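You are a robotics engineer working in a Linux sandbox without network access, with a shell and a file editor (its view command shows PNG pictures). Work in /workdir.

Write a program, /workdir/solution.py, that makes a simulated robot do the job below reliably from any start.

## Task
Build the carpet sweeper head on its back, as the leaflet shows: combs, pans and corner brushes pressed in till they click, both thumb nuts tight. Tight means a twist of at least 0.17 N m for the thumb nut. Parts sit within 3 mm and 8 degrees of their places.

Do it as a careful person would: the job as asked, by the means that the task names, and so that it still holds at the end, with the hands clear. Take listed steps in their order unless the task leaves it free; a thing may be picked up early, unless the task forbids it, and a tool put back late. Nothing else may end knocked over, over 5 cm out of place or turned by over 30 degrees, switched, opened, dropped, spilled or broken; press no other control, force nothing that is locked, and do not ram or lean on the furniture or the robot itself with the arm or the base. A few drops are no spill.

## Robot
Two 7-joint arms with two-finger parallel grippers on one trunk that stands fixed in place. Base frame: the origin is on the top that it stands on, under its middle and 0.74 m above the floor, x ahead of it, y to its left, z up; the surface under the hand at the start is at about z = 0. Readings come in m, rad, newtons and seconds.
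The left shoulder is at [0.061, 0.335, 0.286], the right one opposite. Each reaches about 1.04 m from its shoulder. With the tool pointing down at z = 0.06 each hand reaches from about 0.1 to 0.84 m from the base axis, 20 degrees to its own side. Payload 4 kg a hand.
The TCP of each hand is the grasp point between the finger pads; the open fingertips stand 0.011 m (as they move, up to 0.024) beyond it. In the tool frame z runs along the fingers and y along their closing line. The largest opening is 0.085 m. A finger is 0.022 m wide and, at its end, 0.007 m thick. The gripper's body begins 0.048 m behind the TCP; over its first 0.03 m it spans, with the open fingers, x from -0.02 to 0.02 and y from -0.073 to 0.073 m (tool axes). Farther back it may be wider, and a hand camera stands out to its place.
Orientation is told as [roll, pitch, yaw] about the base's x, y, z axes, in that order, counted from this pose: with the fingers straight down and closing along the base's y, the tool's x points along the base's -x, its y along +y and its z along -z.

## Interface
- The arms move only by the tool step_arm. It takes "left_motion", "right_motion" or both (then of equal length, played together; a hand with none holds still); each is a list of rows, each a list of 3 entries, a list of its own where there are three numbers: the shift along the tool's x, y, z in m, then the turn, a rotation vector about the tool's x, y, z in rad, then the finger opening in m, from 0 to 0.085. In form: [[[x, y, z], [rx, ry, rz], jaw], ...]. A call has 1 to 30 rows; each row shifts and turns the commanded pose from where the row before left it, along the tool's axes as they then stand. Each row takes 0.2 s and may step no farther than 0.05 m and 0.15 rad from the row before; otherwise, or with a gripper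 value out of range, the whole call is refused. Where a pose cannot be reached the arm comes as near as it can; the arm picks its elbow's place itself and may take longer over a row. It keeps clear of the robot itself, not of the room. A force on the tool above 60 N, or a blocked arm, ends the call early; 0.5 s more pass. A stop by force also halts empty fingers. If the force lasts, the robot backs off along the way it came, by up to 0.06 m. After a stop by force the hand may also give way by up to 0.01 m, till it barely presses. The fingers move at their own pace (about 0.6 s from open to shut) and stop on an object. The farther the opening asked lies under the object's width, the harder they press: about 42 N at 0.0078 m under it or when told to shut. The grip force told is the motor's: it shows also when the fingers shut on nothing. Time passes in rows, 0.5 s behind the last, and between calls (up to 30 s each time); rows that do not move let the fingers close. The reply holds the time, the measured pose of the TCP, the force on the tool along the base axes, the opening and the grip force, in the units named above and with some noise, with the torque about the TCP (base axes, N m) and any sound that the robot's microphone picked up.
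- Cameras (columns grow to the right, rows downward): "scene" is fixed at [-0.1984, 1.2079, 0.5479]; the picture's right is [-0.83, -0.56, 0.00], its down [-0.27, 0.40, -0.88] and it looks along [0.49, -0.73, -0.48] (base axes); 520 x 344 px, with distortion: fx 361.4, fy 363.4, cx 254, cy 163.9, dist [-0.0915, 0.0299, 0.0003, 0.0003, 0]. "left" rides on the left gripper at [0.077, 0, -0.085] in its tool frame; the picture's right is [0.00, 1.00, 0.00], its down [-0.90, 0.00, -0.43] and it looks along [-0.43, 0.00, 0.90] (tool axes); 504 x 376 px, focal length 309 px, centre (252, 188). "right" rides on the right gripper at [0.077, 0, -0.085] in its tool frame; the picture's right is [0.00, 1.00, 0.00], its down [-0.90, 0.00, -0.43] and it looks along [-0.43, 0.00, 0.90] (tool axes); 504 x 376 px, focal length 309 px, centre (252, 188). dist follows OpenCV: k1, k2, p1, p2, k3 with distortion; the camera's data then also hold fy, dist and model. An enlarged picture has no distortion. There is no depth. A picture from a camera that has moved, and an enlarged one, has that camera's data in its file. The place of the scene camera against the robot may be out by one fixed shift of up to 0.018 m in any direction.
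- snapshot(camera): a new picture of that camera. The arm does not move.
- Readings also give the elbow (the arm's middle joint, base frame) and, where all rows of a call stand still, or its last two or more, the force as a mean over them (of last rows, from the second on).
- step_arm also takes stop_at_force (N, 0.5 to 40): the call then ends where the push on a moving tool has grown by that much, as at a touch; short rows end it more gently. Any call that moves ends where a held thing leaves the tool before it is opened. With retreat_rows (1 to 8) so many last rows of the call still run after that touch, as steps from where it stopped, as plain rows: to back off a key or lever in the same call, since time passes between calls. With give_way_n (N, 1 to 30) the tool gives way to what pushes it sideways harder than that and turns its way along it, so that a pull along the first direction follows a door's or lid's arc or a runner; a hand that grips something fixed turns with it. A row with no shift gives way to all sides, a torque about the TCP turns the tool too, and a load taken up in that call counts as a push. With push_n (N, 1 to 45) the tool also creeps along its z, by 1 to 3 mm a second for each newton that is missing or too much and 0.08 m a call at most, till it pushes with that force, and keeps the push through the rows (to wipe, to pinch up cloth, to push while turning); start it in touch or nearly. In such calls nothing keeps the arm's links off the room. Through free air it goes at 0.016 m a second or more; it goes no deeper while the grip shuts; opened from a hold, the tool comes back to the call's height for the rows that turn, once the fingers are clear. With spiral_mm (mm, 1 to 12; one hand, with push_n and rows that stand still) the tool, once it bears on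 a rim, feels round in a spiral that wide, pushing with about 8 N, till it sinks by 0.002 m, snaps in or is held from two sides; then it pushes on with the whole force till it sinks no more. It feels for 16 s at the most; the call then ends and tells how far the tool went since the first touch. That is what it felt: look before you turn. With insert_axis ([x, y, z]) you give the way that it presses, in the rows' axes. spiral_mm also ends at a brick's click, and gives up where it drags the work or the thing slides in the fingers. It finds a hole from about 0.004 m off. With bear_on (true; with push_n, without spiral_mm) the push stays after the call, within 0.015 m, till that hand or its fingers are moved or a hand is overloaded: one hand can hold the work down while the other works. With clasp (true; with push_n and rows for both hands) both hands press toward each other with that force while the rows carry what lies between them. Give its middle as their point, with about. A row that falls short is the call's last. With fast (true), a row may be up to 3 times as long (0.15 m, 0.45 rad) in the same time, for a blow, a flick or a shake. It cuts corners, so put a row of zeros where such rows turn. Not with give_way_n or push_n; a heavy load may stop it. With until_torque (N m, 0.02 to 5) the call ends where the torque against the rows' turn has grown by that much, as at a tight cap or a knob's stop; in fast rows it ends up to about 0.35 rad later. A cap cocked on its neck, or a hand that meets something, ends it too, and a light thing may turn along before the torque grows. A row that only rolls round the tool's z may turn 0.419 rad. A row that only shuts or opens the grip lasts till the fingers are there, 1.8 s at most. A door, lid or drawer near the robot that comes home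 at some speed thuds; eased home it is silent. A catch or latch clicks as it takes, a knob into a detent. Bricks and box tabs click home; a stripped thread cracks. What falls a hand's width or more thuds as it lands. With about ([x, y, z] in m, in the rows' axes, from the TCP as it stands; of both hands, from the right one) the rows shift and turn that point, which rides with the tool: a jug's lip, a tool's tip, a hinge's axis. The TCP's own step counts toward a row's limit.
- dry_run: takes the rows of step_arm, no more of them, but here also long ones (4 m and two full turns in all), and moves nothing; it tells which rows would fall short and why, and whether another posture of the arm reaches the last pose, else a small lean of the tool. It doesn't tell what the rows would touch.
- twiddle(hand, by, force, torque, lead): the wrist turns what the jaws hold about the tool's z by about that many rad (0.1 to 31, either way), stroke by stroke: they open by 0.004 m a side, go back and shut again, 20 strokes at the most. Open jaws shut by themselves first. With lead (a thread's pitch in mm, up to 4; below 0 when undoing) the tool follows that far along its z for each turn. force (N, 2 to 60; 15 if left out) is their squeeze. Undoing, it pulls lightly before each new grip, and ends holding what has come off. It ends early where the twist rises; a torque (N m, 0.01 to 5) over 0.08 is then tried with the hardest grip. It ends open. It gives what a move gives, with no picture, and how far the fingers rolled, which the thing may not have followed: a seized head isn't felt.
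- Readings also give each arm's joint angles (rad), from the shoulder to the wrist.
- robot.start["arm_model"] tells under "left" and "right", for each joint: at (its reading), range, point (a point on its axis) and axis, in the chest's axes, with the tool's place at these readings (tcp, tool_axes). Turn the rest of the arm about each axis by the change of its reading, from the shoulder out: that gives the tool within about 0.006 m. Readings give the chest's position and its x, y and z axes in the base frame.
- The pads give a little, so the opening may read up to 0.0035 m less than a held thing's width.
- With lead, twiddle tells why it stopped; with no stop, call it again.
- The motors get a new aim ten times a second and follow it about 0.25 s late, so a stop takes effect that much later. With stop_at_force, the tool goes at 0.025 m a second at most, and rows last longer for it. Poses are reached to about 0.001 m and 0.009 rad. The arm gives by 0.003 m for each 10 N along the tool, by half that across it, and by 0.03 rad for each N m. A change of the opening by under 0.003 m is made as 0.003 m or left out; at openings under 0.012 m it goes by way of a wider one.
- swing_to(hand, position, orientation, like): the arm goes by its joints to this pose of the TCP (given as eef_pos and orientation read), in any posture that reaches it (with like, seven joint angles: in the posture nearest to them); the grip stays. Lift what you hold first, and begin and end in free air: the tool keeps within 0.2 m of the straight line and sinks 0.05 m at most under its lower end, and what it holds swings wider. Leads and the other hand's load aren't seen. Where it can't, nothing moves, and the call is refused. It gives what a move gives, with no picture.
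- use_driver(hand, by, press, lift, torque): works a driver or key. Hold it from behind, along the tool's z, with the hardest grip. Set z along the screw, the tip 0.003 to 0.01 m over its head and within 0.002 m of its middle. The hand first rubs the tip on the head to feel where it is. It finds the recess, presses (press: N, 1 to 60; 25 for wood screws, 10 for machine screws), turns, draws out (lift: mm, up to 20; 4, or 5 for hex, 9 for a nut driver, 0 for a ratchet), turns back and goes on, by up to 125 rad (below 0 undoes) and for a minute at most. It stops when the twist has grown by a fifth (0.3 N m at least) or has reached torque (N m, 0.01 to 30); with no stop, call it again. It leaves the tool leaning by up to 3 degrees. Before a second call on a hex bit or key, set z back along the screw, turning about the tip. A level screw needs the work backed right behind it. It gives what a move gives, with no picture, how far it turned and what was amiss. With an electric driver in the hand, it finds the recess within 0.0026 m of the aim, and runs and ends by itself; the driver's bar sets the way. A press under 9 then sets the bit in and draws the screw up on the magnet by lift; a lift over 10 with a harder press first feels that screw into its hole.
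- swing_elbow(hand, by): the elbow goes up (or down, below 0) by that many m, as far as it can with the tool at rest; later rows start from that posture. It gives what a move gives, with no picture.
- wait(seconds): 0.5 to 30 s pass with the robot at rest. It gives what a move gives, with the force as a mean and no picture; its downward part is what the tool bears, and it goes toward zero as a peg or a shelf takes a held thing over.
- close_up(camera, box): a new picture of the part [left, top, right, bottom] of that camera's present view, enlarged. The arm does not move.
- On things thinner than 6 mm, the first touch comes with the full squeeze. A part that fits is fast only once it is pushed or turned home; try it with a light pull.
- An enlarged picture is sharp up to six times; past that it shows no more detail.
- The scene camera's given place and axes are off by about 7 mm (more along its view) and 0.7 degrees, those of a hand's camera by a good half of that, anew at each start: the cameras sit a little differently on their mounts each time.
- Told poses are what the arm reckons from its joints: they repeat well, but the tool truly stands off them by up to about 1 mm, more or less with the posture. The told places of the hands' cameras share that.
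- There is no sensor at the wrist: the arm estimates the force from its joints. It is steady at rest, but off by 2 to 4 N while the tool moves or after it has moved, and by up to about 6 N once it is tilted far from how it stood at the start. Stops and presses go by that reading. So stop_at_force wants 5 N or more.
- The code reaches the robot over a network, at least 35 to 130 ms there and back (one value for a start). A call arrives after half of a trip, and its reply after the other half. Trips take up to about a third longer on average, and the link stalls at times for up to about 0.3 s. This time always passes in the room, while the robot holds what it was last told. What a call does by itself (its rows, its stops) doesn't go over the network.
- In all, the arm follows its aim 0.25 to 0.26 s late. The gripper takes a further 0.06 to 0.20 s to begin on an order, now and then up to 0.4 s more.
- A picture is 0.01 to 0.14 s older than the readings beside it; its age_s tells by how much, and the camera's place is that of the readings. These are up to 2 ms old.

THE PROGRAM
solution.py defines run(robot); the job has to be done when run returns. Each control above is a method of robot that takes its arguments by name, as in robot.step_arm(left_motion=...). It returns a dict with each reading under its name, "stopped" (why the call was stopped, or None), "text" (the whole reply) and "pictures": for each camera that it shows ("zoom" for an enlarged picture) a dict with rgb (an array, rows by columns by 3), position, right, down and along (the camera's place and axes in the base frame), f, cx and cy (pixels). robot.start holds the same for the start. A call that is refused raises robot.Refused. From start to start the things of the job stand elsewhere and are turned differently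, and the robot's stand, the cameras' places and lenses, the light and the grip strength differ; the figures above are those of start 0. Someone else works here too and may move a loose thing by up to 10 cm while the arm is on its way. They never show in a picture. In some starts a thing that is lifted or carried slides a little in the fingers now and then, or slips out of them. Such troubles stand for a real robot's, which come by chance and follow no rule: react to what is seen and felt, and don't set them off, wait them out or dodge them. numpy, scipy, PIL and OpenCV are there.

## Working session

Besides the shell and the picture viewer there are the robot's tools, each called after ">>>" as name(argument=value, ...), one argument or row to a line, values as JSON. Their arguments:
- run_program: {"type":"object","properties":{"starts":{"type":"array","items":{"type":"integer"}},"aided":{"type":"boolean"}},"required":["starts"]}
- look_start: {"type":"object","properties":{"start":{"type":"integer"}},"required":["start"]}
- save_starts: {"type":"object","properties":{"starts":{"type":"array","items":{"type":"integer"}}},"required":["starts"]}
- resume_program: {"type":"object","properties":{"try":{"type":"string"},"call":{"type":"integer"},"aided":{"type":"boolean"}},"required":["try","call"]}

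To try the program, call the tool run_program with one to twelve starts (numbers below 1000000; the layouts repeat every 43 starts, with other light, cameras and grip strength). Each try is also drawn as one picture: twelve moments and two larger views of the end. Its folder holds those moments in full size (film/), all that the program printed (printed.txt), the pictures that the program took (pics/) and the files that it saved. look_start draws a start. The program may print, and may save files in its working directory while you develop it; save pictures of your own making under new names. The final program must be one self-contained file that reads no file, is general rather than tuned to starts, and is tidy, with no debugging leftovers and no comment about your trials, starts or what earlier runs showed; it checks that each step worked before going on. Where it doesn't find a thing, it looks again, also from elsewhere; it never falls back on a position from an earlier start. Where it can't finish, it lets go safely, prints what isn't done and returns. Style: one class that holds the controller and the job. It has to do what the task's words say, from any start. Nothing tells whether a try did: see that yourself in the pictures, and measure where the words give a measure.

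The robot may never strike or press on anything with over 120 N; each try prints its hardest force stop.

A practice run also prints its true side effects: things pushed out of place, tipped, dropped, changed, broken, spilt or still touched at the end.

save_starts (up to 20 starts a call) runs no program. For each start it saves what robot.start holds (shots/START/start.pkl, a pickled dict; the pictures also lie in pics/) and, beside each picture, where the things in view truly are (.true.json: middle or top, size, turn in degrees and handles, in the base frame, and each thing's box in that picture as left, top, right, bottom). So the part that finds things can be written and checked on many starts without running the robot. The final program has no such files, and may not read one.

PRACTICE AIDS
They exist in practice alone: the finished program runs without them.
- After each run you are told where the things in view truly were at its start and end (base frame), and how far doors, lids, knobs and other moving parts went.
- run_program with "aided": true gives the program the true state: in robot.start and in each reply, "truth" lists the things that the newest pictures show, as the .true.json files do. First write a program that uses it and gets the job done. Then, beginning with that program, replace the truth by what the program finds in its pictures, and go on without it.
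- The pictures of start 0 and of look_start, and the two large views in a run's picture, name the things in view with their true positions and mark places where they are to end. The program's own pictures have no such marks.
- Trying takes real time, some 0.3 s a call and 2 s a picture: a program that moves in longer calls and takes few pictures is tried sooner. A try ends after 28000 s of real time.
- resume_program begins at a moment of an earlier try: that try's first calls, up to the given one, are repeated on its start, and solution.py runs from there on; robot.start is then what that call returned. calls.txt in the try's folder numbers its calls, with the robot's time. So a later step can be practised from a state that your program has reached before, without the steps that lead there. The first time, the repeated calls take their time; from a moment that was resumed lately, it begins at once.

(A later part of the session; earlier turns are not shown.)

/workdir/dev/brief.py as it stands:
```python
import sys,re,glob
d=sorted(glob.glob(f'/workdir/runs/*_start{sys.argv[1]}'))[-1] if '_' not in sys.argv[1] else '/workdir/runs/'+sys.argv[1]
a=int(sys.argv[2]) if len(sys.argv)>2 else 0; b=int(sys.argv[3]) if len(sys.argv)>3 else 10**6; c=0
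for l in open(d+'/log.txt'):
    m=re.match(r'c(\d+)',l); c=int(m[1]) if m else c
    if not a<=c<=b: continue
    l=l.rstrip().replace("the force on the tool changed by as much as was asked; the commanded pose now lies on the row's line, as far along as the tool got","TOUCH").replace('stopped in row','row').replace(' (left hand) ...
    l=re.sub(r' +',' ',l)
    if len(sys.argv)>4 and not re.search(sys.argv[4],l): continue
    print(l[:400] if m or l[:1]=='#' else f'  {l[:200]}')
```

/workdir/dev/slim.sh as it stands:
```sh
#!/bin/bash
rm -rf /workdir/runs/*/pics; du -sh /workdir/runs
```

>>> run_program(
  starts=[5,16,17,20,23,24,25,26,27,28,29,30],
  aided=true,
)

```text
start 5: the program ran to its end; ended at 1694 s after 882 calls; force stops 0; side effects: none; picture: runs/033_start5/film.png
truly, at the start (base frame, m): sweeper housing middle [0.284, 0.184, 0.03], turned -89.0 degrees; brush roller middle [0.137, 0.486, 0.028], turned -72.0 degrees; wheel guard middle [0.09, 0.163, 0.004], turned -139.0 degrees; brush roller middle [0.206, 0.508, 0.028], turned -72.0 degrees; wheel guard middle [0.388, -0.06, 0.004], turned 97.0 degrees; sweeper wheel middle [0.222, -0.004, 0.03], turned -96.0 degrees; sweeper wheel middle [0.217, -0.056, 0.03], turned -96.0 degrees; sweeper wheel middle [0.211, -0.108, 0.03], turned -96.0 degrees; sweeper wheel middle [0.205, -0.159, 0.03], turned -96.0 degrees; brush comb middle [0.418, 0.314, 0.019], turned -92.0 degrees; dust pan middle [0.328, 0.461, 0.02], turned -80.0 degrees; brush comb middle [0.412, 0.073, 0.019], turned -90.0 degrees; dust pan middle [0.486, 0.534, 0.02], turned 158.0 degrees; thumb nut middle [0.526, -0.116, 0.005], turned 34.0 degrees; corner brush middle [0.188, -0.233, 0.01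], turned -122.0 degrees; corner brush middle [0.249, -0.215, 0.01], turned -155.0 degrees
truly, at the end (base frame, m): sweeper housing middle [0.284, 0.182, 0.03], turned -89.0 degrees; brush roller middle [0.306, 0.182, 0.04], turned 91.0 degrees; wheel guard middle [0.285, 0.082, 0.048], turned 91.0 degrees; brush roller middle [0.261, 0.182, 0.04], turned 91.0 degrees; wheel guard middle [0.283, 0.283, 0.048], turned 92.0 degrees; sweeper wheel middle [0.233, 0.081, 0.04], turned -89.0 degrees; sweeper wheel middle [0.23, 0.281, 0.04], turned -89.0 degrees; sweeper wheel middle [0.337, 0.082, 0.04], turned -89.0 degrees; sweeper wheel middle [0.334, 0.284, 0.04], turned -89.0 degrees; brush comb middle [0.331, 0.183, 0.023], turned 91.0 degrees; dust pan middle [0.208, 0.182, 0.024], turned -89.0 degrees; thumb nut middle [0.285, 0.082, 0.057], turned 91.0 degrees; brush comb middle [0.237, 0.182, 0.023], turned -89.0 degrees; dust pan middle [0.359, 0.183, 0.024], turned 91.0 degrees; thumb nut middle [0.283, 0.282, 0.057], turned -112.0 degrees; corner brush middle [0.202, 0.317, 0.054], turned 160.0 degrees
# The sweeper head is built.
 real 3225

start 16: the program ran to its end; ended at 1758 s after 964 calls; force stops 0; side effects: none; picture: runs/033_start16/film.png
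truly, at the start (base frame, m): sweeper housing middle [0.297, 0.142, 0.03], turned 99.0 degrees; brush roller middle [0.176, 0.483, 0.028], turned -107.0 degrees; wheel guard middle [0.39, -0.085, 0.004], turned -90.0 degrees; brush roller middle [0.245, 0.462, 0.028], turned -107.0 degrees; wheel guard middle [0.329, -0.201, 0.004], turned 176.0 degrees; sweeper wheel middle [0.213, -0.074, 0.03], turned -106.0 degrees; sweeper wheel middle [0.199, -0.124, 0.03], turned -106.0 degrees; sweeper wheel middle [0.185, -0.174, 0.03], turned -106.0 degrees; sweeper wheel middle [0.17, -0.224, 0.03], turned -106.0 degrees; brush comb middle [0.461, 0.266, 0.019], turned -91.0 degrees; dust pan middle [0.375, 0.417, 0.02], turned -93.0 degrees; thumb nut middle [0.307, -0.334, 0.005], turned -67.0 degrees; brush comb middle [0.459, 0.073, 0.019], turned -89.0 degrees; dust pan middle [0.49, 0.457, 0.02], turned 107.0 degrees; thumb nut middle [0.437, -0.25, 0.005], turned -63.0 degrees; corner brush middle [0.456, -0.149, 0.01], turned -17.0 degrees
truly, at the end (base frame, m): sweeper housing middle [0.293, 0.149, 0.03], turned 98.0 degrees; brush roller middle [0.315, 0.151, 0.04], turned 98.0 degrees; wheel guard middle [0.281, 0.248, 0.048], turned -82.0 degrees; brush roller middle [0.271, 0.146, 0.04], turned 98.0 degrees; wheel guard middle [0.307, 0.049, 0.048], turned -82.0 degrees; sweeper wheel middle [0.228, 0.24, 0.04], turned -82.0 degrees; sweeper wheel middle [0.358, 0.055, 0.04], turned -82.0 degrees; sweeper wheel middle [0.255, 0.042, 0.04], turned -82.0 degrees; sweeper wheel middle [0.331, 0.255, 0.04], turned -82.0 degrees; brush comb middle [0.34, 0.155, 0.023], turned -82.0 degrees; dust pan middle [0.218, 0.139, 0.024], turned -83.0 degrees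; thumb nut middle [0.306, 0.049, 0.057], turned 42.0 degrees; brush comb middle [0.247, 0.142, 0.023], turned -82.0 degrees; dust pan middle [0.368, 0.159, 0.024], turned 98.0 degrees; thumb nut middle [0.28, 0.248, 0.057], turned 86.0 degrees; corner brush middle [0.39, 0.025, 0.054], turned 6.0 degrees
# Trouble: the roller does not lie in its seat.
# FOUND roller v63-66 prop zrow [-0.15  0.98  0.09] ([0.0, 0.0, -2.0], 0.034, 11)
# The sweeper head is built.
 real 3313

start 17: the program ran to its end; ended at 1684 s after 891 calls; force stops 0; side effects: none; picture: runs/033_start17/film.png
truly, at the start (base frame, m): sweeper housing middle [0.274, 0.267, 0.03], turned -98.0 degrees; brush roller middle [0.283, 0.547, 0.028], turned -94.0 degrees; wheel guard middle [0.38, 0.008, 0.004], turned -95.0 degrees; brush roller middle [0.355, 0.543, 0.028], turned -94.0 degrees; wheel guard middle [0.407, -0.075, 0.004], turned -88.0 degrees; sweeper wheel middle [0.249, 0.002, 0.03], turned -91.0 degrees; sweeper wheel middle [0.248, -0.049, 0.03], turned -91.0 degrees; sweeper wheel middle [0.247, -0.101, 0.03], turned -91.0 degrees; sweeper wheel middle [0.245, -0.153, 0.03], turned -91.0 degrees; brush comb middle [0.462, 0.338, 0.019], turned -95.0 degrees; dust pan middle [0.528, 0.619, 0.02], turned -156.0 degrees; thumb nut middle [0.396, 0.072, 0.005], turned 131.0 degrees; brush comb middle [0.461, 0.151, 0.019], turned -85.0 degrees; dust pan middle [0.128, 0.574, 0.02], turned -48.0 degrees; thumb nut middle [0.364, -0.148, 0.005], turned 167.0 degrees; corner brush middle [0.315, 0.068, 0.01], turned -133.0 degrees
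truly, at the end (base frame, m): sweeper housing middle [0.269, 0.265, 0.03], turned -101.0 degrees; brush roller middle [0.291, 0.261, 0.04], turned 79.0 degrees; wheel guard middle [0.251, 0.168, 0.048], turned -101.0 degrees; brush roller middle [0.247, 0.27, 0.04], turned 79.0 degrees; wheel guard middle [0.288, 0.363, 0.048], turned -101.0 degrees; sweeper wheel middle [0.301, 0.157, 0.04], turned -100.0 degrees; sweeper wheel middle [0.198, 0.177, 0.04], turned -101.0 degrees; sweeper wheel middle [0.237, 0.374, 0.04], turned -101.0 degrees; sweeper wheel middle [0.339, 0.353, 0.04], turned -102.0 degrees; brush comb middle [0.223, 0.274, 0.023], turned -101.0 degrees; dust pan middle [0.343, 0.251, 0.024], turned 79.0 degrees; thumb nut middle [0.25, 0.167, 0.057], turned -97.0 degrees; brush comb middle [0.315, 0.256, 0.023], turned -101.0 degrees; dust pan middle [0.195, 0.28, 0.024], turned -101.0 degrees; thumb nut middle [0.288, 0.363, 0.057], turned -30.0 degrees; corner brush middle [0.374, 0.382, 0.054], turned 105.0 degrees
# The sweeper head is built.
 real 2938

start 20: the program ran to its end; ended at 1642 s after 889 calls; force stops 0; side effects: none; picture: runs/033_start20/film.png
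truly, at the start (base frame, m): sweeper housing middle [0.312, 0.125, 0.03], turned -90.0 degrees; brush roller middle [0.174, 0.496, 0.028], turned -124.0 degrees; wheel guard middle [0.418, -0.155, 0.004], turned -5.0 degrees; brush roller middle [0.234, 0.456, 0.028], turned -124.0 degrees; wheel guard middle [0.518, -0.151, 0.004], turned 175.0 degrees; sweeper wheel middle [0.286, -0.097, 0.03], turned -85.0 degrees; sweeper wheel middle [0.291, -0.149, 0.03], turned -85.0 degrees; sweeper wheel middle [0.295, -0.201, 0.03], turned -85.0 degrees; sweeper wheel middle [0.298, -0.253, 0.03], turned -85.0 degrees; brush comb middle [0.471, 0.31, 0.019], turned -86.0 degrees; dust pan middle [0.528, 0.563, 0.02], turned -168.0 degrees; thumb nut middle [0.385, -0.288, 0.005], turned 33.0 degrees; brush comb middle [0.465, 0.049, 0.019], turned -95.0 degrees; dust pan middle [0.461, 0.488, 0.02], turned -2.0 degrees; thumb nut middle [0.215, -0.316, 0.005], turned -163.0 degrees; corner brush middle [0.173, 0.074, 0.01], turned 131.0 degrees
truly, at the end (base frame, m): sweeper housing middle [0.315, 0.111, 0.03], turned -92.0 degrees; brush roller middle [0.337, 0.11, 0.04], turned 88.0 degrees; wheel guard middle [0.319, 0.211, 0.048], turned -92.0 degrees; brush roller middle [0.292, 0.112, 0.04], turned 88.0 degrees; wheel guard middle [0.31, 0.011, 0.048], turned -92.0 degrees; sweeper wheel middle [0.267, 0.213, 0.04], turned -92.0 degrees; sweeper wheel middle [0.37, 0.21, 0.04], turned -92.0 degrees; sweeper wheel middle [0.259, 0.012, 0.04], turned -92.0 degrees; sweeper wheel middle [0.363, 0.009, 0.04], turned -92.0 degrees; brush comb middle [0.362, 0.109, 0.023], turned 88.0 degrees; dust pan middle [0.239, 0.114, 0.024], turned 88.0 degrees; thumb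 nut middle [0.311, 0.011, 0.057], turned 179.0 degrees; brush comb middle [0.268, 0.113, 0.023], turned -92.0 degrees; dust pan middle [0.39, 0.108, 0.024], turned -92.0 degrees; thumb nut middle [0.319, 0.211, 0.057], turned -76.0 degrees; corner brush middle [0.229, -0.021, 0.054], turned 179.0 degrees
# The sweeper head is built.
 real 3092

start 23: the program ran to its end; ended at 1654 s after 893 calls; force stops 0; side effects: none; picture: runs/033_start23/film.png
truly, at the start (base frame, m): sweeper housing middle [0.263, 0.197, 0.03], turned 96.0 degrees; brush roller middle [0.208, 0.476, 0.028], turned -65.0 degrees; wheel guard middle [0.364, -0.057, 0.004], turned -92.0 degrees; brush roller middle [0.274, 0.506, 0.028], turned -65.0 degrees; wheel guard middle [0.435, -0.163, 0.004], turned -126.0 degrees; sweeper wheel middle [0.211, -0.018, 0.03], turned -84.0 degrees; sweeper wheel middle [0.217, -0.07, 0.03], turned -84.0 degrees; sweeper wheel middle [0.222, -0.122, 0.03], turned -84.0 degrees; sweeper wheel middle [0.227, -0.174, 0.03], turned -84.0 degrees; brush comb middle [0.421, 0.333, 0.019], turned -92.0 degrees; dust pan middle [0.396, 0.532, 0.02], turned -84.0 degrees; brush comb middle [0.428, 0.143, 0.019], turned -84.0 degrees; dust pan middle [0.579, 0.529, 0.02], turned 1.0 degrees; thumb nut middle [0.298, -0.231, 0.005], turned 30.0 degrees; corner brush middle [0.359, -0.277, 0.01], turned -105.0 degrees; corner brush middle [0.456, 0.017, 0.01], turned -165.0 degrees
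truly, at the end (base frame, m): sweeper housing middle [0.259, 0.194, 0.03], turned 98.0 degrees; brush roller middle [0.237, 0.191, 0.04], turned 98.0 degrees; wheel guard middle [0.246, 0.293, 0.048], turned -82.0 degrees; brush roller middle [0.281, 0.197, 0.04], turned 98.0 degrees; wheel guard middle [0.273, 0.095, 0.048], turned -82.0 degrees; sweeper wheel middle [0.194, 0.285, 0.04], turned -82.0 degrees; sweeper wheel middle [0.325, 0.101, 0.04], turned -82.0 degrees; sweeper wheel middle [0.297, 0.3, 0.04], turned -82.0 degrees; sweeper wheel middle [0.222, 0.087, 0.04], turned -82.0 degrees; brush comb middle [0.306, 0.2, 0.023], turned 98.0 degrees; dust pan middle [0.334, 0.204, 0.024], turned -82.0 degrees; thumb nut middle [0.246, 0.293, 0.057], turned 162.0 degrees; brush comb middle [0.213, 0.187, 0.023], turned -82.0 degrees; dust pan middle [0.184, 0.184, 0.024], turned -82.0 degrees; thumb nut middle [0.273, 0.095, 0.057], turned 137.0 degrees; corner brush middle [0.357, 0.071, 0.054], turned -122.0 degrees
# The sweeper head is built.
 real 3175

start 24: the program ran to its end; ended at 1867 s after 1036 calls; force stops 0; side effects: none; picture: runs/033_start24/film.png
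truly, at the start (base frame, m): sweeper housing middle [0.242, -0.031, 0.03], turned -12.0 degrees; brush roller middle [0.214, 0.263, 0.028], turned -89.0 degrees; wheel guard middle [0.599, -0.537, 0.004], turned -8.0 degrees; brush roller middle [0.286, 0.264, 0.028], turned -89.0 degrees; wheel guard middle [0.427, -0.32, 0.004], turned 118.0 degrees; sweeper wheel middle [0.217, -0.23, 0.03], turned -90.0 degrees; sweeper wheel middle [0.217, -0.282, 0.03], turned -90.0 degrees; sweeper wheel middle [0.217, -0.334, 0.03], turned -90.0 degrees; sweeper wheel middle [0.215, -0.386, 0.03], turned -90.0 degrees; brush comb middle [0.451, 0.059, 0.019], turned -98.0 degrees; dust pan middle [0.374, 0.234, 0.02], turned 95.0 degrees; thumb nut middle [0.55, -0.331, 0.005], turned -174.0 degrees; brush comb middle [0.443, -0.165, 0.019], turned -91.0 degrees; dust pan middle [0.511, 0.338, 0.02], turned 74.0 degrees; thumb nut middle [0.411, -0.491, 0.005], turned -78.0 degrees; corner brush middle [0.402, -0.426, 0.01], turned 41.0 degrees
truly, at the end (base frame, m): sweeper housing middle [0.242, -0.03, 0.03], turned -12.0 degrees; brush roller middle [0.237, -0.052, 0.04], turned 168.0 degrees; wheel guard middle [0.144, -0.009, 0.048], turned 168.0 degrees; brush roller middle [0.247, -0.009, 0.04], turned -12.0 degrees; wheel guard middle [0.34, -0.051, 0.048], turned 167.0 degrees; sweeper wheel middle [0.134, -0.06, 0.04], turned 168.0 degrees; sweeper wheel middle [0.329, -0.102, 0.04], turned 168.0 degrees; sweeper wheel middle [0.156, 0.042, 0.04], turned -12.0 degrees; sweeper wheel middle [0.351, -0.001, 0.04], turned -12.0 degrees; brush comb middle [0.252, 0.016, 0.023], turned 168.0 degrees; dust pan middle [0.258, 0.044, 0.024], turned 168.0 degrees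; thumb nut middle [0.339, -0.051, 0.057], turned -37.0 degrees; brush comb middle [0.231, -0.076, 0.023], turned -12.0 degrees; dust pan middle [0.225, -0.104, 0.024], turned -12.0 degrees; corner brush middle [0.391, 0.019, 0.054], turned 0.0 degrees; corner brush middle [0.356, -0.137, 0.054], turned 16.0 degrees
# The sweeper head is built.
 real 3607

start 25: the program ran to its end; ended at 1787 s after 898 calls; force stops 0; side effects: none; picture: runs/033_start25/film.png
truly, at the start (base frame, m): sweeper housing middle [0.251, 0.21, 0.03], turned 91.0 degrees; brush roller middle [0.153, 0.503, 0.028], turned -100.0 degrees; wheel guard middle [0.326, -0.005, 0.004], turned -86.0 degrees; brush roller middle [0.224, 0.491, 0.028], turned -100.0 degrees; sweeper wheel middle [0.187, -0.035, 0.03], turned -88.0 degrees; sweeper wheel middle [0.189, -0.087, 0.03], turned -88.0 degrees; sweeper wheel middle [0.19, -0.139, 0.03], turned -88.0 degrees; sweeper wheel middle [0.191, -0.191, 0.03], turned -88.0 degrees; brush comb middle [0.385, 0.352, 0.019], turned -90.0 degrees; dust pan middle [0.325, 0.481, 0.02], turned -95.0 degrees; thumb nut middle [0.27, -0.099, 0.005], turned 145.0 degrees; brush comb middle [0.396, 0.126, 0.019], turned -90.0 degrees; dust pan middle [0.475, 0.549, 0.02], turned 180.0 degrees; thumb nut middle [0.453, -0.278, 0.005], turned -146.0 degrees; corner brush middle [0.483, -0.115, 0.01], turned -116.0 degrees; corner brush middle [0.329, -0.274, 0.01], turned 145.0 degrees
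truly, at the end (base frame, m): sweeper housing middle [0.247, 0.202, 0.03], turned 93.0 degrees; brush roller middle [0.269, 0.202, 0.04], turned 93.0 degrees; wheel guard middle [0.242, 0.302, 0.048], turned -86.0 degrees; brush roller middle [0.224, 0.2, 0.04], turned 93.0 degrees; wheel guard middle [0.251, 0.102, 0.048], turned -87.0 degrees; sweeper wheel middle [0.189, 0.298, 0.04], turned -87.0 degrees; sweeper wheel middle [0.293, 0.305, 0.04], turned -87.0 degrees; dust pan middle [0.322, 0.205, 0.024], turned -87.0 degrees; brush comb middle [0.294, 0.204, 0.023], turned -87.0 degrees; thumb nut middle [0.242, 0.301, 0.057], turned 21.0 degrees; corner brush middle [0.173, 0.063, 0.054], turned -55.0 degrees; corner brush middle [0.16, 0.332, 0.054], turned -56.0 degrees; corner brush middle [0.32, 0.34, 0.054], turned 92.0 degrees; soap pump middle [0.296, 0.756, 0.062], turned -90.0 degrees; soap pump middle [0.296, 0.824, 0.062], turned -90.0 degrees; soap pump middle [0.364, 0.756, 0.062], turned -90.0 degrees
# The sweeper head is built.
 real 3452

start 26: the program ran to its end; ended at 1592 s after 892 calls; force stops 0; side effects: none; picture: runs/033_start26/film.png
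truly, at the start (base frame, m): sweeper housing middle [0.271, 0.04, 0.03], turned -77.0 degrees; brush roller middle [0.189, 0.365, 0.028], turned -77.0 degrees; wheel guard middle [0.31, -0.238, 0.004], turned -10.0 degrees; brush roller middle [0.259, 0.381, 0.028], turned -77.0 degrees; wheel guard middle [0.452, -0.247, 0.004], turned 97.0 degrees; sweeper wheel middle [0.241, -0.162, 0.03], turned -90.0 degrees; sweeper wheel middle [0.241, -0.214, 0.03], turned -90.0 degrees; sweeper wheel middle [0.241, -0.266, 0.03], turned -90.0 degrees; sweeper wheel middle [0.239, -0.318, 0.03], turned -90.0 degrees; brush comb middle [0.448, 0.178, 0.019], turned -82.0 degrees; dust pan middle [0.366, 0.375, 0.02], turned -73.0 degrees; thumb nut middle [0.398, -0.321, 0.005], turned -79.0 degrees; brush comb middle [0.444, -0.05, 0.005], turned 93.0 degrees; dust pan middle [0.558, 0.358, 0.02], turned -43.0 degrees; thumb nut middle [0.602, -0.281, 0.005], turned -172.0 degrees; corner brush middle [0.066, -0.093, 0.01], turned -62.0 degrees
truly, at the end (base frame, m): sweeper housing middle [0.268, 0.036, 0.03], turned -75.0 degrees; brush roller middle [0.246, 0.03, 0.04], turned 105.0 degrees; wheel guard middle [0.295, -0.06, 0.048], turned 106.0 degrees; wheel guard middle [0.241, 0.132, 0.048], turned 105.0 degrees; sweeper wheel middle [0.191, 0.118, 0.04], turned -74.0 degrees; sweeper wheel middle [0.345, -0.047, 0.04], turned -75.0 degrees; brush comb middle [0.223, 0.024, 0.023], turned -75.0 degrees; dust pan middle [0.195, 0.016, 0.024], turned -75.0 degrees; thumb nut middle [0.294, -0.06, 0.057], turned 5.0 degrees; dust pan middle [0.341, 0.056, 0.024], turned -75.0 degrees; thumb nut middle [0.241, 0.132, 0.057], turned 50.0 degrees; corner brush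 middle [0.381, -0.073, 0.054], turned 119.0 degrees; corner brush middle [0.155, 0.145, 0.054], turned 168.0 degrees; soap pump middle [0.346, 0.674, 0.062], turned -90.0 degrees; soap pump middle [0.346, 0.606, 0.062], turned -90.0 degrees; bleach carton middle [0.332, -0.665, 0.05], turned -90.0 degrees
# The sweeper head is built.
 real 2886

start 27: the program ran to its end; ended at 1734 s after 914 calls; force stops 0; side effects: none; picture: runs/033_start27/film.png
truly, at the start (base frame, m): sweeper housing middle [0.319, 0.162, 0.03], turned -87.0 degrees; brush roller middle [0.175, 0.479, 0.028], turned -102.0 degrees; wheel guard middle [0.335, -0.318, 0.004], turned -8.0 degrees; brush roller middle [0.245, 0.465, 0.028], turned -102.0 degrees; wheel guard middle [0.39, -0.142, 0.004], turned -94.0 degrees; sweeper wheel middle [0.143, -0.074, 0.03], turned -68.0 degrees; sweeper wheel middle [0.162, -0.122, 0.03], turned -68.0 degrees; sweeper wheel middle [0.182, -0.17, 0.03], turned -68.0 degrees; sweeper wheel middle [0.2, -0.219, 0.03], turned -68.0 degrees; brush comb middle [0.464, 0.301, 0.019], turned -99.0 degrees; dust pan middle [0.389, 0.48, 0.02], turned -81.0 degrees; thumb nut middle [0.406, -0.041, 0.005], turned -105.0 degrees; brush comb middle [0.463, 0.07, 0.019], turned -82.0 degrees; dust pan middle [0.547, 0.553, 0.02], turned -71.0 degrees; thumb nut middle [0.319, -0.06, 0.005], turned 130.0 degrees; corner brush middle [0.273, -0.188, 0.01], turned -1.0 degrees
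truly, at the end (base frame, m): sweeper housing middle [0.33, 0.167, 0.03], turned -81.0 degrees; brush roller middle [0.352, 0.17, 0.04], turned 99.0 degrees; brush roller middle [0.308, 0.163, 0.04], turned 99.0 degrees; wheel guard middle [0.313, 0.267, 0.048], turned -79.0 degrees; sweeper wheel middle [0.364, 0.275, 0.04], turned -81.0 degrees; sweeper wheel middle [0.262, 0.256, 0.04], turned -81.0 degrees; brush comb middle [0.376, 0.175, 0.023], turned 99.0 degrees; thumb nut middle [0.314, 0.266, 0.057], turned -21.0 degrees; brush comb middle [0.284, 0.16, 0.023], turned -81.0 degrees; dust pan middle [0.405, 0.18, 0.024], turned -81.0 degrees; corner brush middle [0.387, 0.314, 0.054], turned 55.0 degrees; corner brush middle [0.229, 0.287, 0.054], turned -82.0 degrees; corner brush middle [0.273, 0.021, 0.054], turned -66.0 degrees; soap pump middle [0.345, 0.706, 0.062], turned -90.0 degrees; soap pump middle [0.345, 0.774, 0.062], turned -90.0 degrees; hand wash carton middle [0.333, -0.745, 0.05], turned -90.0 degrees
# Trouble: the fingers did not shut on the guard.
# Trouble: the guard is not in its place.
# FOUND guard v74-77 table zrow [0. 0. 1.] ([1.0, 1.0, -0.0], 0.004, 0)
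# The sweeper head is built.
 real 3319

start 28: the program ran to its end; ended at 1776 s after 1002 calls; force stops 0; side effects: none; picture: runs/033_start28/film.png
truly, at the start (base frame, m): sweeper housing middle [0.31, 0.166, 0.03], turned -90.0 degrees; brush roller middle [0.177, 0.455, 0.028], turned -78.0 degrees; wheel guard middle [0.316, -0.033, 0.004], turned -79.0 degrees; brush roller middle [0.248, 0.469, 0.028], turned -78.0 degrees; wheel guard middle [0.329, -0.167, 0.004], turned 14.0 degrees; sweeper wheel middle [0.17, -0.087, 0.03], turned -87.0 degrees; sweeper wheel middle [0.172, -0.139, 0.03], turned -87.0 degrees; sweeper wheel middle [0.175, -0.191, 0.03], turned -87.0 degrees; sweeper wheel middle [0.176, -0.243, 0.03], turned -87.0 degrees; brush comb middle [0.459, 0.291, 0.005], turned 90.0 degrees; dust pan middle [0.361, 0.468, 0.02], turned 109.0 degrees; thumb nut middle [0.453, -0.314, 0.005], turned -90.0 degrees; brush comb middle [0.451, 0.03, 0.005], turned 90.0 degrees; dust pan middle [0.455, 0.516, 0.02], turned -96.0 degrees; thumb nut middle [0.474, -0.139, 0.005], turned 98.0 degrees; corner brush middle [0.433, -0.191, 0.01], turned -119.0 degrees
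truly, at the end (base frame, m): sweeper housing middle [0.31, 0.167, 0.03], turned -92.0 degrees; brush roller middle [0.333, 0.166, 0.04], turned 88.0 degrees; wheel guard middle [0.313, 0.267, 0.048], turned -92.0 degrees; brush roller middle [0.288, 0.167, 0.04], turned 88.0 degrees; wheel guard middle [0.308, 0.067, 0.048], turned 88.0 degrees; sweeper wheel middle [0.261, 0.268, 0.04], turned -92.0 degrees; sweeper wheel middle [0.256, 0.068, 0.04], turned -92.0 degrees; sweeper wheel middle [0.359, 0.065, 0.04], turned -91.0 degrees; sweeper wheel middle [0.365, 0.266, 0.04], turned -92.0 degrees; brush comb middle [0.357, 0.166, 0.023], turned 88.0 degrees; dust pan middle [0.234, 0.169, 0.024], turned 88.0 degrees; thumb nut middle [0.307, 0.067, 0.057], turned 70.0 degrees; brush comb middle [0.263, 0.168, 0.023], turned 88.0 degrees; dust pan middle [0.386, 0.165, 0.024], turned -92.0 degrees; thumb nut middle [0.313, 0.267, 0.057], turned -133.0 degrees; corner brush middle [0.394, 0.3, 0.054], turned -30.0 degrees
# Trouble: the comb has slid too far in the fingers.
# Trouble: the comb slipped out of the right hand.
# FOUND comb v25-28 table zrow [0. 0. 1.] ([1.0, -1.0, -0.0], 0.019, 0)
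# Trouble: the nut slipped out of the right hand.
# FOUND nut v102-105 table zrow [0. 0. 1.] ([0.0, -0.0, 0.0], 0.005, 0)
# The sweeper head is built.
 real 3214

start 29: the program ran to its end; ended at 1738 s after 924 calls; force stops 0; side effects: none; picture: runs/033_start29/film.png
truly, at the start (base frame, m): sweeper housing middle [0.296, 0.199, 0.03], turned -94.0 degrees; brush roller middle [0.2, 0.526, 0.028], turned -92.0 degrees; wheel guard middle [0.417, -0.016, 0.004], turned -85.0 degrees; wheel guard middle [0.453, -0.076, 0.004], turned -91.0 degrees; sweeper wheel middle [0.24, -0.05, 0.03], turned -83.0 degrees; sweeper wheel middle [0.247, -0.101, 0.03], turned -83.0 degrees; sweeper wheel middle [0.253, -0.153, 0.03], turned -83.0 degrees; sweeper wheel middle [0.258, -0.205, 0.03], turned -83.0 degrees; brush comb middle [0.434, 0.334, 0.019], turned -89.0 degrees; dust pan middle [0.365, 0.506, 0.02], turned 95.0 degrees; thumb nut middle [0.375, -0.215, 0.005], turned 172.0 degrees; brush comb middle [0.467, 0.127, 0.005], turned 92.0 degrees; dust pan middle [0.509, 0.537, 0.02], turned 76.0 degrees; thumb nut middle [0.519, -0.194, 0.005], turned 154.0 degrees; corner brush middle [0.383, -0.14, 0.01], turned -108.0 degrees; corner brush middle [0.45, -0.151, 0.01], turned -119.0 degrees
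truly, at the end (base frame, m): sweeper housing middle [0.294, 0.197, 0.03], turned -92.0 degrees; brush roller middle [0.317, 0.195, 0.04], turned 88.0 degrees; wheel guard middle [0.29, 0.097, 0.048], turned -92.0 degrees; brush roller middle [0.272, 0.197, 0.04], turned 88.0 degrees; wheel guard middle [0.299, 0.297, 0.048], turned -91.0 degrees; sweeper wheel middle [0.246, 0.298, 0.04], turned -92.0 degrees; sweeper wheel middle [0.35, 0.296, 0.04], turned -92.0 degrees; sweeper wheel middle [0.343, 0.094, 0.04], turned -92.0 degrees; dust pan middle [0.219, 0.2, 0.024], turned 88.0 degrees; thumb nut middle [0.29, 0.097, 0.057], turned -36.0 degrees; brush comb middle [0.247, 0.199, 0.023], turned 88.0 degrees; dust pan middle [0.37, 0.194, 0.024], turned 88.0 degrees; thumb nut middle [0.298, 0.297, 0.057], turned -114.0 degrees; corner brush middle [0.22, 0.335, 0.054], turned -56.0 degrees; corner brush middle [0.38, 0.329, 0.054], turned -78.0 degrees; corner brush middle [0.369, 0.059, 0.054], turned -177.0 degrees
# Trouble: the pan is not in its place.
# FOUND pan v23-26 table zrow [0. 0. 1.] ([0.0, 0.0, -0.0], 0.02, 0)
# The sweeper head is built.
 real 3244

start 30: the program ran to its end; ended at 1813 s after 948 calls; force stops 0; side effects: none; picture: runs/033_start30/film.png
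truly, at the start (base frame, m): sweeper housing middle [0.273, 0.263, 0.03], turned -94.0 degrees; brush roller middle [0.204, 0.564, 0.028], turned -76.0 degrees; wheel guard middle [0.355, 0.006, 0.004], turned -24.0 degrees; brush roller middle [0.274, 0.582, 0.028], turned -76.0 degrees; wheel guard middle [0.095, -0.184, 0.004], turned 71.0 degrees; sweeper wheel middle [0.146, 0.048, 0.03], turned -99.0 degrees; sweeper wheel middle [0.138, -0.003, 0.03], turned -99.0 degrees; sweeper wheel middle [0.13, -0.054, 0.03], turned -99.0 degrees; sweeper wheel middle [0.121, -0.106, 0.03], turned -99.0 degrees; brush comb middle [0.436, 0.354, 0.019], turned -97.0 degrees; dust pan middle [0.379, 0.579, 0.02], turned -78.0 degrees; thumb nut middle [0.529, -0.279, 0.005], turned -153.0 degrees; brush comb middle [0.465, 0.145, 0.019], turned -90.0 degrees; dust pan middle [0.503, 0.594, 0.02], turned 113.0 degrees; thumb nut middle [0.515, -0.008, 0.005], turned 179.0 degrees; corner brush middle [0.291, -0.13, 0.01], turned -157.0 degrees
truly, at the end (base frame, m): sweeper housing middle [0.287, 0.258, 0.03], turned -95.0 degrees; brush roller middle [0.31, 0.256, 0.04], turned 85.0 degrees; wheel guard middle [0.28, 0.158, 0.048], turned -94.0 degrees; brush roller middle [0.265, 0.259, 0.04], turned 85.0 degrees; wheel guard middle [0.295, 0.357, 0.048], turned -94.0 degrees; sweeper wheel middle [0.331, 0.153, 0.04], turned -94.0 degrees; sweeper wheel middle [0.243, 0.362, 0.04], turned -94.0 degrees; sweeper wheel middle [0.227, 0.162, 0.04], turned -94.0 degrees; sweeper wheel middle [0.347, 0.352, 0.04], turned -96.0 degrees; brush comb middle [0.24, 0.262, 0.023], turned -95.0 degrees; dust pan middle [0.212, 0.264, 0.024], turned -95.0 degrees; thumb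 nut middle [0.279, 0.158, 0.057], turned -48.0 degrees; brush comb middle [0.334, 0.254, 0.023], turned -95.0 degrees; dust pan middle [0.363, 0.252, 0.024], turned 85.0 degrees; thumb nut middle [0.295, 0.358, 0.057], turned -45.0 degrees; corner brush middle [0.378, 0.386, 0.054], turned 36.0 degrees
# Trouble: the wheel is not in its place.
# FOUND wheel v44-47 rack zrow [-0.  0.  1.] ([-0.0, 0.0, 1.0], 0.03, 11)
# The sweeper head is built.
 real 3128
```

```bash
cd /workdir; bash dev/slim.sh; python3 dev/trs.py 033; for d in runs/033_*; do echo -n "$d snaps: "; grep -c -i -E "heard.*(snap|click)" $d/log.txt | tr '\n' ' '; grep -o -i -E "heard: [a-z ,]*" $d/log.txt | sort | uniq -c | tr '\n' ' '; echo; done; grep -E "stroke" runs/033_start5/log.txt | tail -22 | cut -c1-330
```

```text
2.4G	/workdir/runs
== 033_start16
 ok ok ok ok ok ok ok ok miss2.8 miss ok | v62 c360 roller does not lie in its seat F[v63-66 prop 0.09 e2 z34] ok ok ok ok ok ok ok ok ok ok
== 033_start17
 ok ok ok ok ok ok ok miss5.6 ok ok ok ok ok ok ok ok ok ok ok
== 033_start20
 ok ok ok ok ok ok ok ok ok ok ok ok ok ok ok ok ok ok
== 033_start23
 ok ok ok miss34.8 ok ok ok ok ok ok ok ok ok ok ok ok ok ok ok
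== 033_start24
 ok ok ok ok ok ok ok ok ok ok ok ok ok ok ok ok ok ok
== 033_start25
 ok ok ok ok ok ok ok ok ok ok ok ok ok ok ok ok ok ok
== 033_start26
 ok ok ok miss ok ok ok ok ok ok ok ok ok ok ok ok ok ok ok
== 033_start27
 ok ok ok ok ok ok ok ok ok ok ok | v72 c408 fingers did not shut on guard | v73 c413 guard is not in its place F[v74-77 table 1.00 e1 z4] ok ok ok ok ok ok ok
== 033_start28
 miss36.7 miss30.3 miss24.6 | v21 c102 comb has slid too far in fingers | v24 c127 comb slipped out of right hand F[v25-28 table 1.00 e1 z19] ok ok ok ok ok ok ok ok ok ok ok ok | v101 c572 nut slipped out of right hand F[v102-105 table 1.00 e0 z5] ok ok ok ok ok ok
== 033_start29
 ok ok | v22 c126 pan is not in its place F[v23-26 table 1.00 e0 z20] ok ok ok ok ok ok ok ok ok ok ok ok ok ok ok ok
== 033_start30
 ok ok ok miss35.2 ok ok ok | v43 c250 wheel is not in its place F[v44-47 rack 1.00 e1 z30] ok ok ok ok ok ok ok ok ok ok ok ok
== 033_start5
 ok ok ok ok ok ok ok ok ok ok ok ok ok ok ok ok ok ok
runs/033_start16 snaps: 8       8 heard: snap 
runs/033_start17 snaps: 8       8 heard: snap 
runs/033_start20 snaps: 8       8 heard: snap 
runs/033_start23 snaps: 8       8 heard: snap 
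runs/033_start24 snaps: 8       8 heard: snap 
runs/033_start25 snaps: 8       8 heard: snap 
runs/033_start26 snaps: 8       8 heard: snap 
runs/033_start27 snaps: 8       8 heard: snap 
runs/033_start28 snaps: 8       8 heard: snap       1 heard: thud  
runs/033_start29 snaps: 8       8 heard: snap 
runs/033_start30 snaps: 8       8 heard: snap 
runs/033_start5 snaps: 8       8 heard: snap 
c694 t1381 l tighten/stroke/bear n4 [281.9  83.4  80.2] F [0.06, -1.94, 0.21] o23.0 g50 
c698 t1389 l tighten/stroke/bear n4 [281.8  84.   80.7] F [-3.33, 3.02, 15.16] o23.0 g50 
c699 t1396 l insert/tighten/stroke n27 [282.2  84.6  79.9] F [-1.5, 3.6, 13.5] o23.0 g50 
c700 t1397 l tighten/stroke/bear n4 [281.4  84.4  79.9] F [0.6, 1.74, 1.32] o23.0 g50 
c704 t1405 l tighten/stroke/bear n4 [282.6  83.2  81.6] F [-2.7, 4.32, 14.93] o23.0 g50 
c705 t1411 l insert/tighten/stroke n27 [282.2  82.6  80.9] F [-4.7, 3.6, 13.6] o23.0 g50 
c706 t1413 l tighten/stroke/bear n4 [282.1  82.8  80.9] F [0.23, -0.67, 0.51] o23.0 g50 
c710 t1421 l tighten/stroke/bear n4 [282.2  83.2  81.8] F [-1.94, 2.68, 16.25] o23.0 g50 
c711 t1427 l insert/tighten/stroke n27 [281.8  83.2  80.8] F [-2.7, 2.9, 14.2] o23.0 g50 
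c712 t1429 l tighten/stroke/bear n4 [281.7  83.3  80.8] F [0.62, -1.84, 0.56] o23.0 g49 
c716 t1437 l tighten/stroke/bear n4 [282.5  83.4  81.4] F [-2.11, 3.41, 15.19] o23.0 g50 
c717 t1443 l insert/tighten/stroke n27 [282.   82.6  80.6] F [-5.6, 2.8, 16.8] o23.0 g50 
c718 t1445 l tighten/stroke/bear n4 [281.3  84.   81. ] F [-0.56, -0.71, -0.58] o23.0 g50 
c722 t1455 l tighten/stroke/bear n4 [282.   83.5  81.4] F [-3.54, 3.74, 16.68] o23.0 g50 
c723 t1456 l insert/tighten/stroke n27 [282.   83.4  81.3] F [-0.5, -1.2, 2.1] o23.0 g50 stopped in row 3 (left hand): the torque grew by the amount asked; the commanded pose is now the measured one
c724 t1458 l tighten/stroke/bear n4 [282.   83.5  81.3] F [-0.32, -1.38, 2.62] o23.0 g49 
c728 t1462 l tighten/stroke/bear n4 [282.2  83.6  81.2] F [-2.02, 2.26, 14.61] o24.2 g50 
c729 t1464 l insert/tighten/stroke n25 [282.3  83.6  80.5] F [-0.4, 1.2, 0.8] o23.0 g50 stopped in row 6 (left hand): the torque grew by the amount asked; the commanded pose is now the measured one
c730 t1466 l tighten/stroke/bear n4 [282.3  83.6  80.5] F [-1.01, 1.23, 1.61] o23.0 g50 
c734 t1471 l tighten/stroke/bear n4 [282.   83.6  80.6] F [-2.39, 3.75, 16.58] o24.2 g50 
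c735 t1473 l insert/tighten/stroke n25 [282.   83.6  79.8] F [-0.7, 1.7, 1.0] o23.0 g50 stopped in row 6 (left hand): the torque grew by the amount asked; the commanded pose is now the measured one
c736 t1474 l tighten/stroke/bear n4 [282.   83.6  79.8] F [-0.76, 1.49, 1.82] o23.0 g50 
```

View /workdir/runs/033_start28/film.png

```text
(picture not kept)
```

```bash
cd /workdir && python3 dev/brief.py 033_start28 50 135 | cut -c1-230 | head -120
```

```text
c51 t119 r hand_over/travel n30 [ 415.8 -246.4 316. ] F [0.2, -1.3, 2.4] o85.1 g0
c52 t121 r hand_over/travel n5 [ 346.8 -152.9 275.3] F [0.6, 0.4, -0.4] o85.1 g0
c53 view 12 hand_over/_lk
   fit comb q0.68 [1.6 0. 0.4] [0.2 4.3 0.1]
   fit comb q0.36 [-0.5 0.1 1.6] [-0. 0.9 -0. ]
c54 t123 r hand_over/stand_off n5 [ 311.9 -114.8 227.8] F [0.56, 1.27, 1.29] o12.8 g0
c55 t124 r hand_over/grip/settle n2 [ 313.9 -114.4 228.1] F [0.3, -0.8, 1.3] o12.8 g0
c56 t125 r hand_over/grip/settle n2 [ 313.1 -114.7 228. ] F [0.7, -0.4, 2.0] o12.8 g0
c57 t127 r hand_over/grip/feel n9 [293.7 -88.3 203.1] F [-0.4, 0.3, 1.7] o12.8 g0
c58 t128 r grip/shut/set_jaw n2 [293.6 -88.4 203. ] F [-0.48, 0.3, 1.79] o3.2 g31
c59 view 13 hand_over/grip/_lk
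   fit comb q0.59 [ 0.3 -0. 0. ] [0. 0. 0.]
c60 t130 l hand_over/release/set_jaw n2 [ 202.8 -105.8 195.7] F [-0.64, -1.3, -1.45] o12.8 g0
c61 t131 l hand_over/release/back_off n5 [183. -86.1 231.7] F [0.0, -2.7, -0.5] o12.8 g0
c62 t132 l hand_over/back_off n3 [156.8 -60.5 278.6] F [-0.7, -2.5, -0.3] o12.8 g0
c64 t141 l park/travel n30 [386.9 503.5 407.8] F [-1.3, -0.7, 0.4] o84.8 g0
c65 t143 l park/travel n11 [186.8 706.1 419.4] F [1.3, 0.0, -1.4] o84.8 g0
c67 t148 r insert/take_aim/travel n21 [357.4 205.2 190.4] F [-0.8, 0.1, 0.2] o3.2 g31
c68 view 14 insert/take_aim/_lk
   fit ? q0.84 [-0.1 0.1 -0.3] [ 0.1 -0.1 0. ]
   fit housing mask q0.91 [1.4 1.2 1.5] [ 0.2 0.2 -0. ]
   fit housing q0.93 [-0.3 -0.7 -0.2] [-0. -0. -0.]
   fit housing mask q0.86 [1.4 1.2 1.5] [ 0.2 0.2 -0. ]
   fit housing q0.92 [-0.3 -0.7 -0.2] [-0. -0. -0.]
c69 t152 r insert/take_aim n8 [358.1 165.8 84. ] F [-0.4, 0.2, 1.1] o3.2 g31
c70 view 15 insert/take_aim/_lk
   fit ? q0.83 [-0. -0. 0.] [ 0. -0.1 0. ]
   fit housing q0.90 [-0.2 0. 0.8] [ 0. 0.1 -0. ]
c72 t153 r _lw/lower/settle n2 [358.2 165.9 85.8] F [-0.4, 0.4, 0.5] o3.2 g31
c73 t154 r _lw/lower/settle n2 [357.9 166.4 86.1] F [-0.6, 0.1, 0.9] o3.2 g31
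c74 t155 r _lw/lower/settle n2 [357.5 166.6 85.8] F [-0.2, 1.7, 0.8] o3.2 g31
c75 t157 r _lw/lower/feel n8 [357.1 167.5 78.5] F [-0.3, -0.3, 0.4] o3.2 g31 row 4: TOUCH
# lower comb False [-0.6 1.2 36.7]
c77 t158 r insert/take_aim/travel n5 [358.1 205.8 188.5] F [-0.7, -0.7, -0.5] o3.2 g31
c78 view 16 insert/take_aim/_lk
   fit ? q0.61 [ 0.3 -0. -0.7] [-0. 0.2 -0. ]
   fit ? q0.69 [ 1.5 -0. -0.8] [-0.1 3.3 -0. ]
   fit housing mask q0.88 [0.5 0.9 1.4] [ 0.2 0.1 -0.1]
   fit housing q0.94 [-0.2 -0.6 -0.1] [-0. -0. 0.]
   fit housing mask q0.89 [0.5 0.9 1.4] [ 0.2 0.2 -0.1]
   fit housing q0.94 [-0.2 -0.5 -0.1] [-0. -0. 0.]
c79 t162 r insert/take_aim n8 [357.7 166.1 84.3] F [0.2, 0.7, 0.7] o3.2 g31
c80 view 17 insert/take_aim/_lk
   fit ? q0.72 [ 0.3 -0. 0. ] [-0. 0.6 -0. ]
   fit housing q0.89 [-0.2 -0.3 0.6] [0. 0.1 0. ]
c82 t164 r _lw/lower/settle n2 [357.5 166.5 85.6] F [-0.3, 1.0, 0.5] o3.2 g32
c83 t164 r _lw/lower/settle n2 [358.6 165.4 84.7] F [-0.2, -0.4, 0.5] o3.2 g31
c84 t165 r _lw/lower/settle n2 [357.2 165.5 84.7] F [-0.4, -0.4, -0.1] o3.2 g31
c85 t166 r _lw/lower/settle n2 [357.2 165.5 84.6] F [-0.4, -0.3, -0.1] o3.2 g31
c86 t167 r _lw/lower/settle n2 [358.6 166. 84.9] F [-0.5, -0.9, -0.3] o3.2 g31
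c87 t168 r _lw/lower/settle n2 [357.2 165.8 84.7] F [-0.2, -0.7, -0.3] o3.2 g30
c88 t170 r _lw/lower/feel n8 [358.7 166.2 71.2] F [0.1, 0.2, -0.3] o3.2 g32 row 6: TOUCH
# lower comb False [ 1. 0.5 30.3]
c90 t172 r insert/take_aim/travel n5 [356.8 205.7 188.7] F [-1.2, 1.0, 0.6] o3.2 g30
c91 view 18 insert/take_aim/_lk
   fit ? q0.68 [ 0.2 0. -3.2] [-0. 0.9 0.1]
   fit ? q0.68 [ 1.6 0. -2.1] [0.1 5.5 0. ]
   fit housing mask q0.93 [0.5 0.4 1.5] [0.1 0.2 0. ]
   fit housing q0.92 [-0.3 -0.6 -0.2] [-0. -0. -0.1]
   fit housing mask q0.93 [0.5 0.3 1.5] [0.1 0.2 0. ]
   fit housing q0.93 [-0.3 -0.5 -0.2] [-0. -0. -0.1]
c92 t175 r insert/take_aim n8 [357.6 165. 79.7] F [-1.7, 0.0, 0.9] o3.2 g31
c93 view 19 insert/take_aim/_lk
   fit ? q0.67 [ 0.2 -0.1 0.1] [-0. 0.5 0.1]
   fit ? q0.66 [ 1.1 -0. -0.1] [0.1 2.5 0. ]
   fit housing q0.95 [-0.3 0.3 0.6] [0. 0. 0.]
c95 t177 r _lw/lower/settle n2 [357.7 167.8 82.6] F [-2.4, -1.4, 1.4] o3.2 g31
c96 t178 r _lw/lower/settle n2 [357.7 167.6 82.3] F [-2.4, -1.4, 1.4] o3.2 g31
c97 t180 r _lw/lower/feel n8 [358.5 166.7 62.4] F [-0.5, 0.1, 1.2] o3.2 g31 row 7: TOUCH
# lower comb False [ 0.8 -0.5 24.6]
c99 t182 r insert/take_aim/travel n6 [357. 206.9 184.5] F [-0.3, 0.5, -0.1] o3.2 g31
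c100 view 20 insert/take_aim/_lk
   fit ? q0.62 [ 0.1 -0.1 -4.1] [-0.1 1.7 0. ]
   fit ? q0.68 [-4. 0. 0.6] [ 0. 10.9 -0.1]
   fit housing mask q0.91 [0.7 0.4 1.4] [0.1 0.2 0.2]
   fit housing q0.93 [-0.3 -0.1 -0.2] [-0. -0. -0.1]
   fit housing mask q0.91 [0.7 0.4 1.4] [0.1 0.2 0.2]
   fit housing q0.93 [-0.3 -0.1 -0.2] [-0. -0. -0.1]
c101 t185 r insert/take_aim n8 [357.9 165.3 77. ] F [-1.3, 0.7, 0.6] o3.2 g31
c102 view 21 insert/take_aim/_lk
   fit ? q0.59 [ 0.2 0. -0.1] [-0. 0.4 0. ]
   fit ? q0.64 [ 1.3 -0. -4.2] [ 0.1 -0.2 -0. ]
   fit housing q0.97 [-0.3 0.2 0.7] [ 0. 0. -0.]
# Trouble: the comb has slid too far in the fingers.
c103 t187 r withdraw n3 [357.9 164.7 112.4] F [-1.0, 0.1, -0.7] o3.2 g31
c105 t195 r set_down/travel n30 [ 500.2 -167.9 113.4] F [-0.3, 1.6, 0.1] o3.2 g31
c106 t197 r set_down/travel n8 [ 611.5 -194.9 112. ] F [-1.8, -0.6, -1.0] o3.2 g31
c107 t200 r set_down/feel n15 [ 612.9 -194.8 49. ] F [-1.4, 0.7, 2.2] o3.2 g31 row 15: TOUCH
c108 t202 r let_go/release/set_jaw n2 [ 612.8 -194.5 49.5] F [-0.77, 0.43, 1.83] o12.8 g0
c109 t203 r let_go/release/back_off n5 [ 614.8 -197.8 94.6] F [-1.0, 0.4, -0.3] o12.8 g0
c111 t209 r take/travel n6 [ 599.8 -174.3 152.7] F [-0.2, 0.2, 0.0] o84.8 g0
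c112 view 22 take/_lk
   fit comb mask q0.93 [ 2.7 -2.1 0.3] [ 0. -0. 0.1]
   fit comb q0.99 [ 0. -0.1 -0. ] [-0. 0. 0.]
   fit comb mask q1.00 [ 2.7 -2.1 0.3] [ 0. -0. 0.1]
   fit comb q0.99 [-0. -0. -0.] [-0. 0. 0.]
c114 t211 r take/stand_off n5 [ 603.4 -178.3 77.6] F [-0.74, 1.31, 0.83] o13.7 g0
c115 view 23 take/_lk
   fit comb mask q0.91 [-0.1 -0.4 0.5] [ 0. -0.1 -0.1]
   fit comb q0.98 [ 0. -0.1 -0. ] [-0. 0. 0.1]
   fit comb mask q0.97 [-0.2 -0.3 0.5] [ 0. -0.1 -0.1]
   fit comb q0.99 [ 0.1 -0.2 -0. ] [-0. 0. 0.1]
c116 t214 r take/grip/feel n9 [ 602. -177.7 38.4] F [0.8, 0.4, -0.2] o13.7 g0
c117 t215 r take/grip/settle n2 [ 603.7 -177.6 38. ] F [0.1, 0.9, -0.2] o13.7 g0
c118 t216 r take/grip/settle n2 [ 602.7 -177.3 37.9] F [-0.5, 0.4, -0.5] o13.7 g0
c119 t217 r take/grip/settle n2 [ 602.7 -177.4 37.9] F [-1.0, 0.9, -0.5] o13.7 g0
c120 t218 r take/grip/settle n2 [ 602.6 -178.8 37.9] F [-0.8, 0.3, -0.4] o13.7 g0
c121 t219 r take/grip/settle n2 [ 603.7 -177.4 37.8] F [-1.9, -0.7, -0.5] o13.7 g0
c122 t220 r take/grip/settle n2 [ 603.7 -177.5 37.8] F [-1.3, -0.6, -0.6] o13.7 g0
c123 t221 r grip/shut/set_jaw n2 [ 603.2 -177.5 37.9] F [-1.12, 0.07, 0.25] o3.2 g31
c124 view 24 take/grip/_lk
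   fit comb q0.99 [-0. -0.1 -0.1] [-0. 0.1 0. ]
c125 t222 r n4 [ 603.2 -177.5 68.7] F [-1.2, 0.1, -0.9] o3.2 g31
c127 t224 r insert/take_aim/travel n30 [ 506.6 -201.7 188.7] F [-0.7, 0.0, -0.8] o0.0 g26 row 6: the held thing left the tool
# Trouble: the comb slipped out of the right hand.
c128 t225 r withdraw/set_jaw n2 [ 506.9 -201.6 189. ] F [-1.02, -0.39, -0.46] o12.8 g0
c129 t228 r withdraw n4 [ 506.4 -201.9 234. ] F [-0.8, 1.8, -0.1] o12.8 g0
c131 t234 r sweep/look_at/travel n24 [ 545. -247.2 472.2] F [-1.8, -0.6, 0.1] o85.1 g0
c132 view 25 sweep/look_at/_lk
c134 t238 r examine/look_at/travel n12 [ 581. -226.9 173.8] F [-2.3, 0.3, 0.2] o85.1 g0
```

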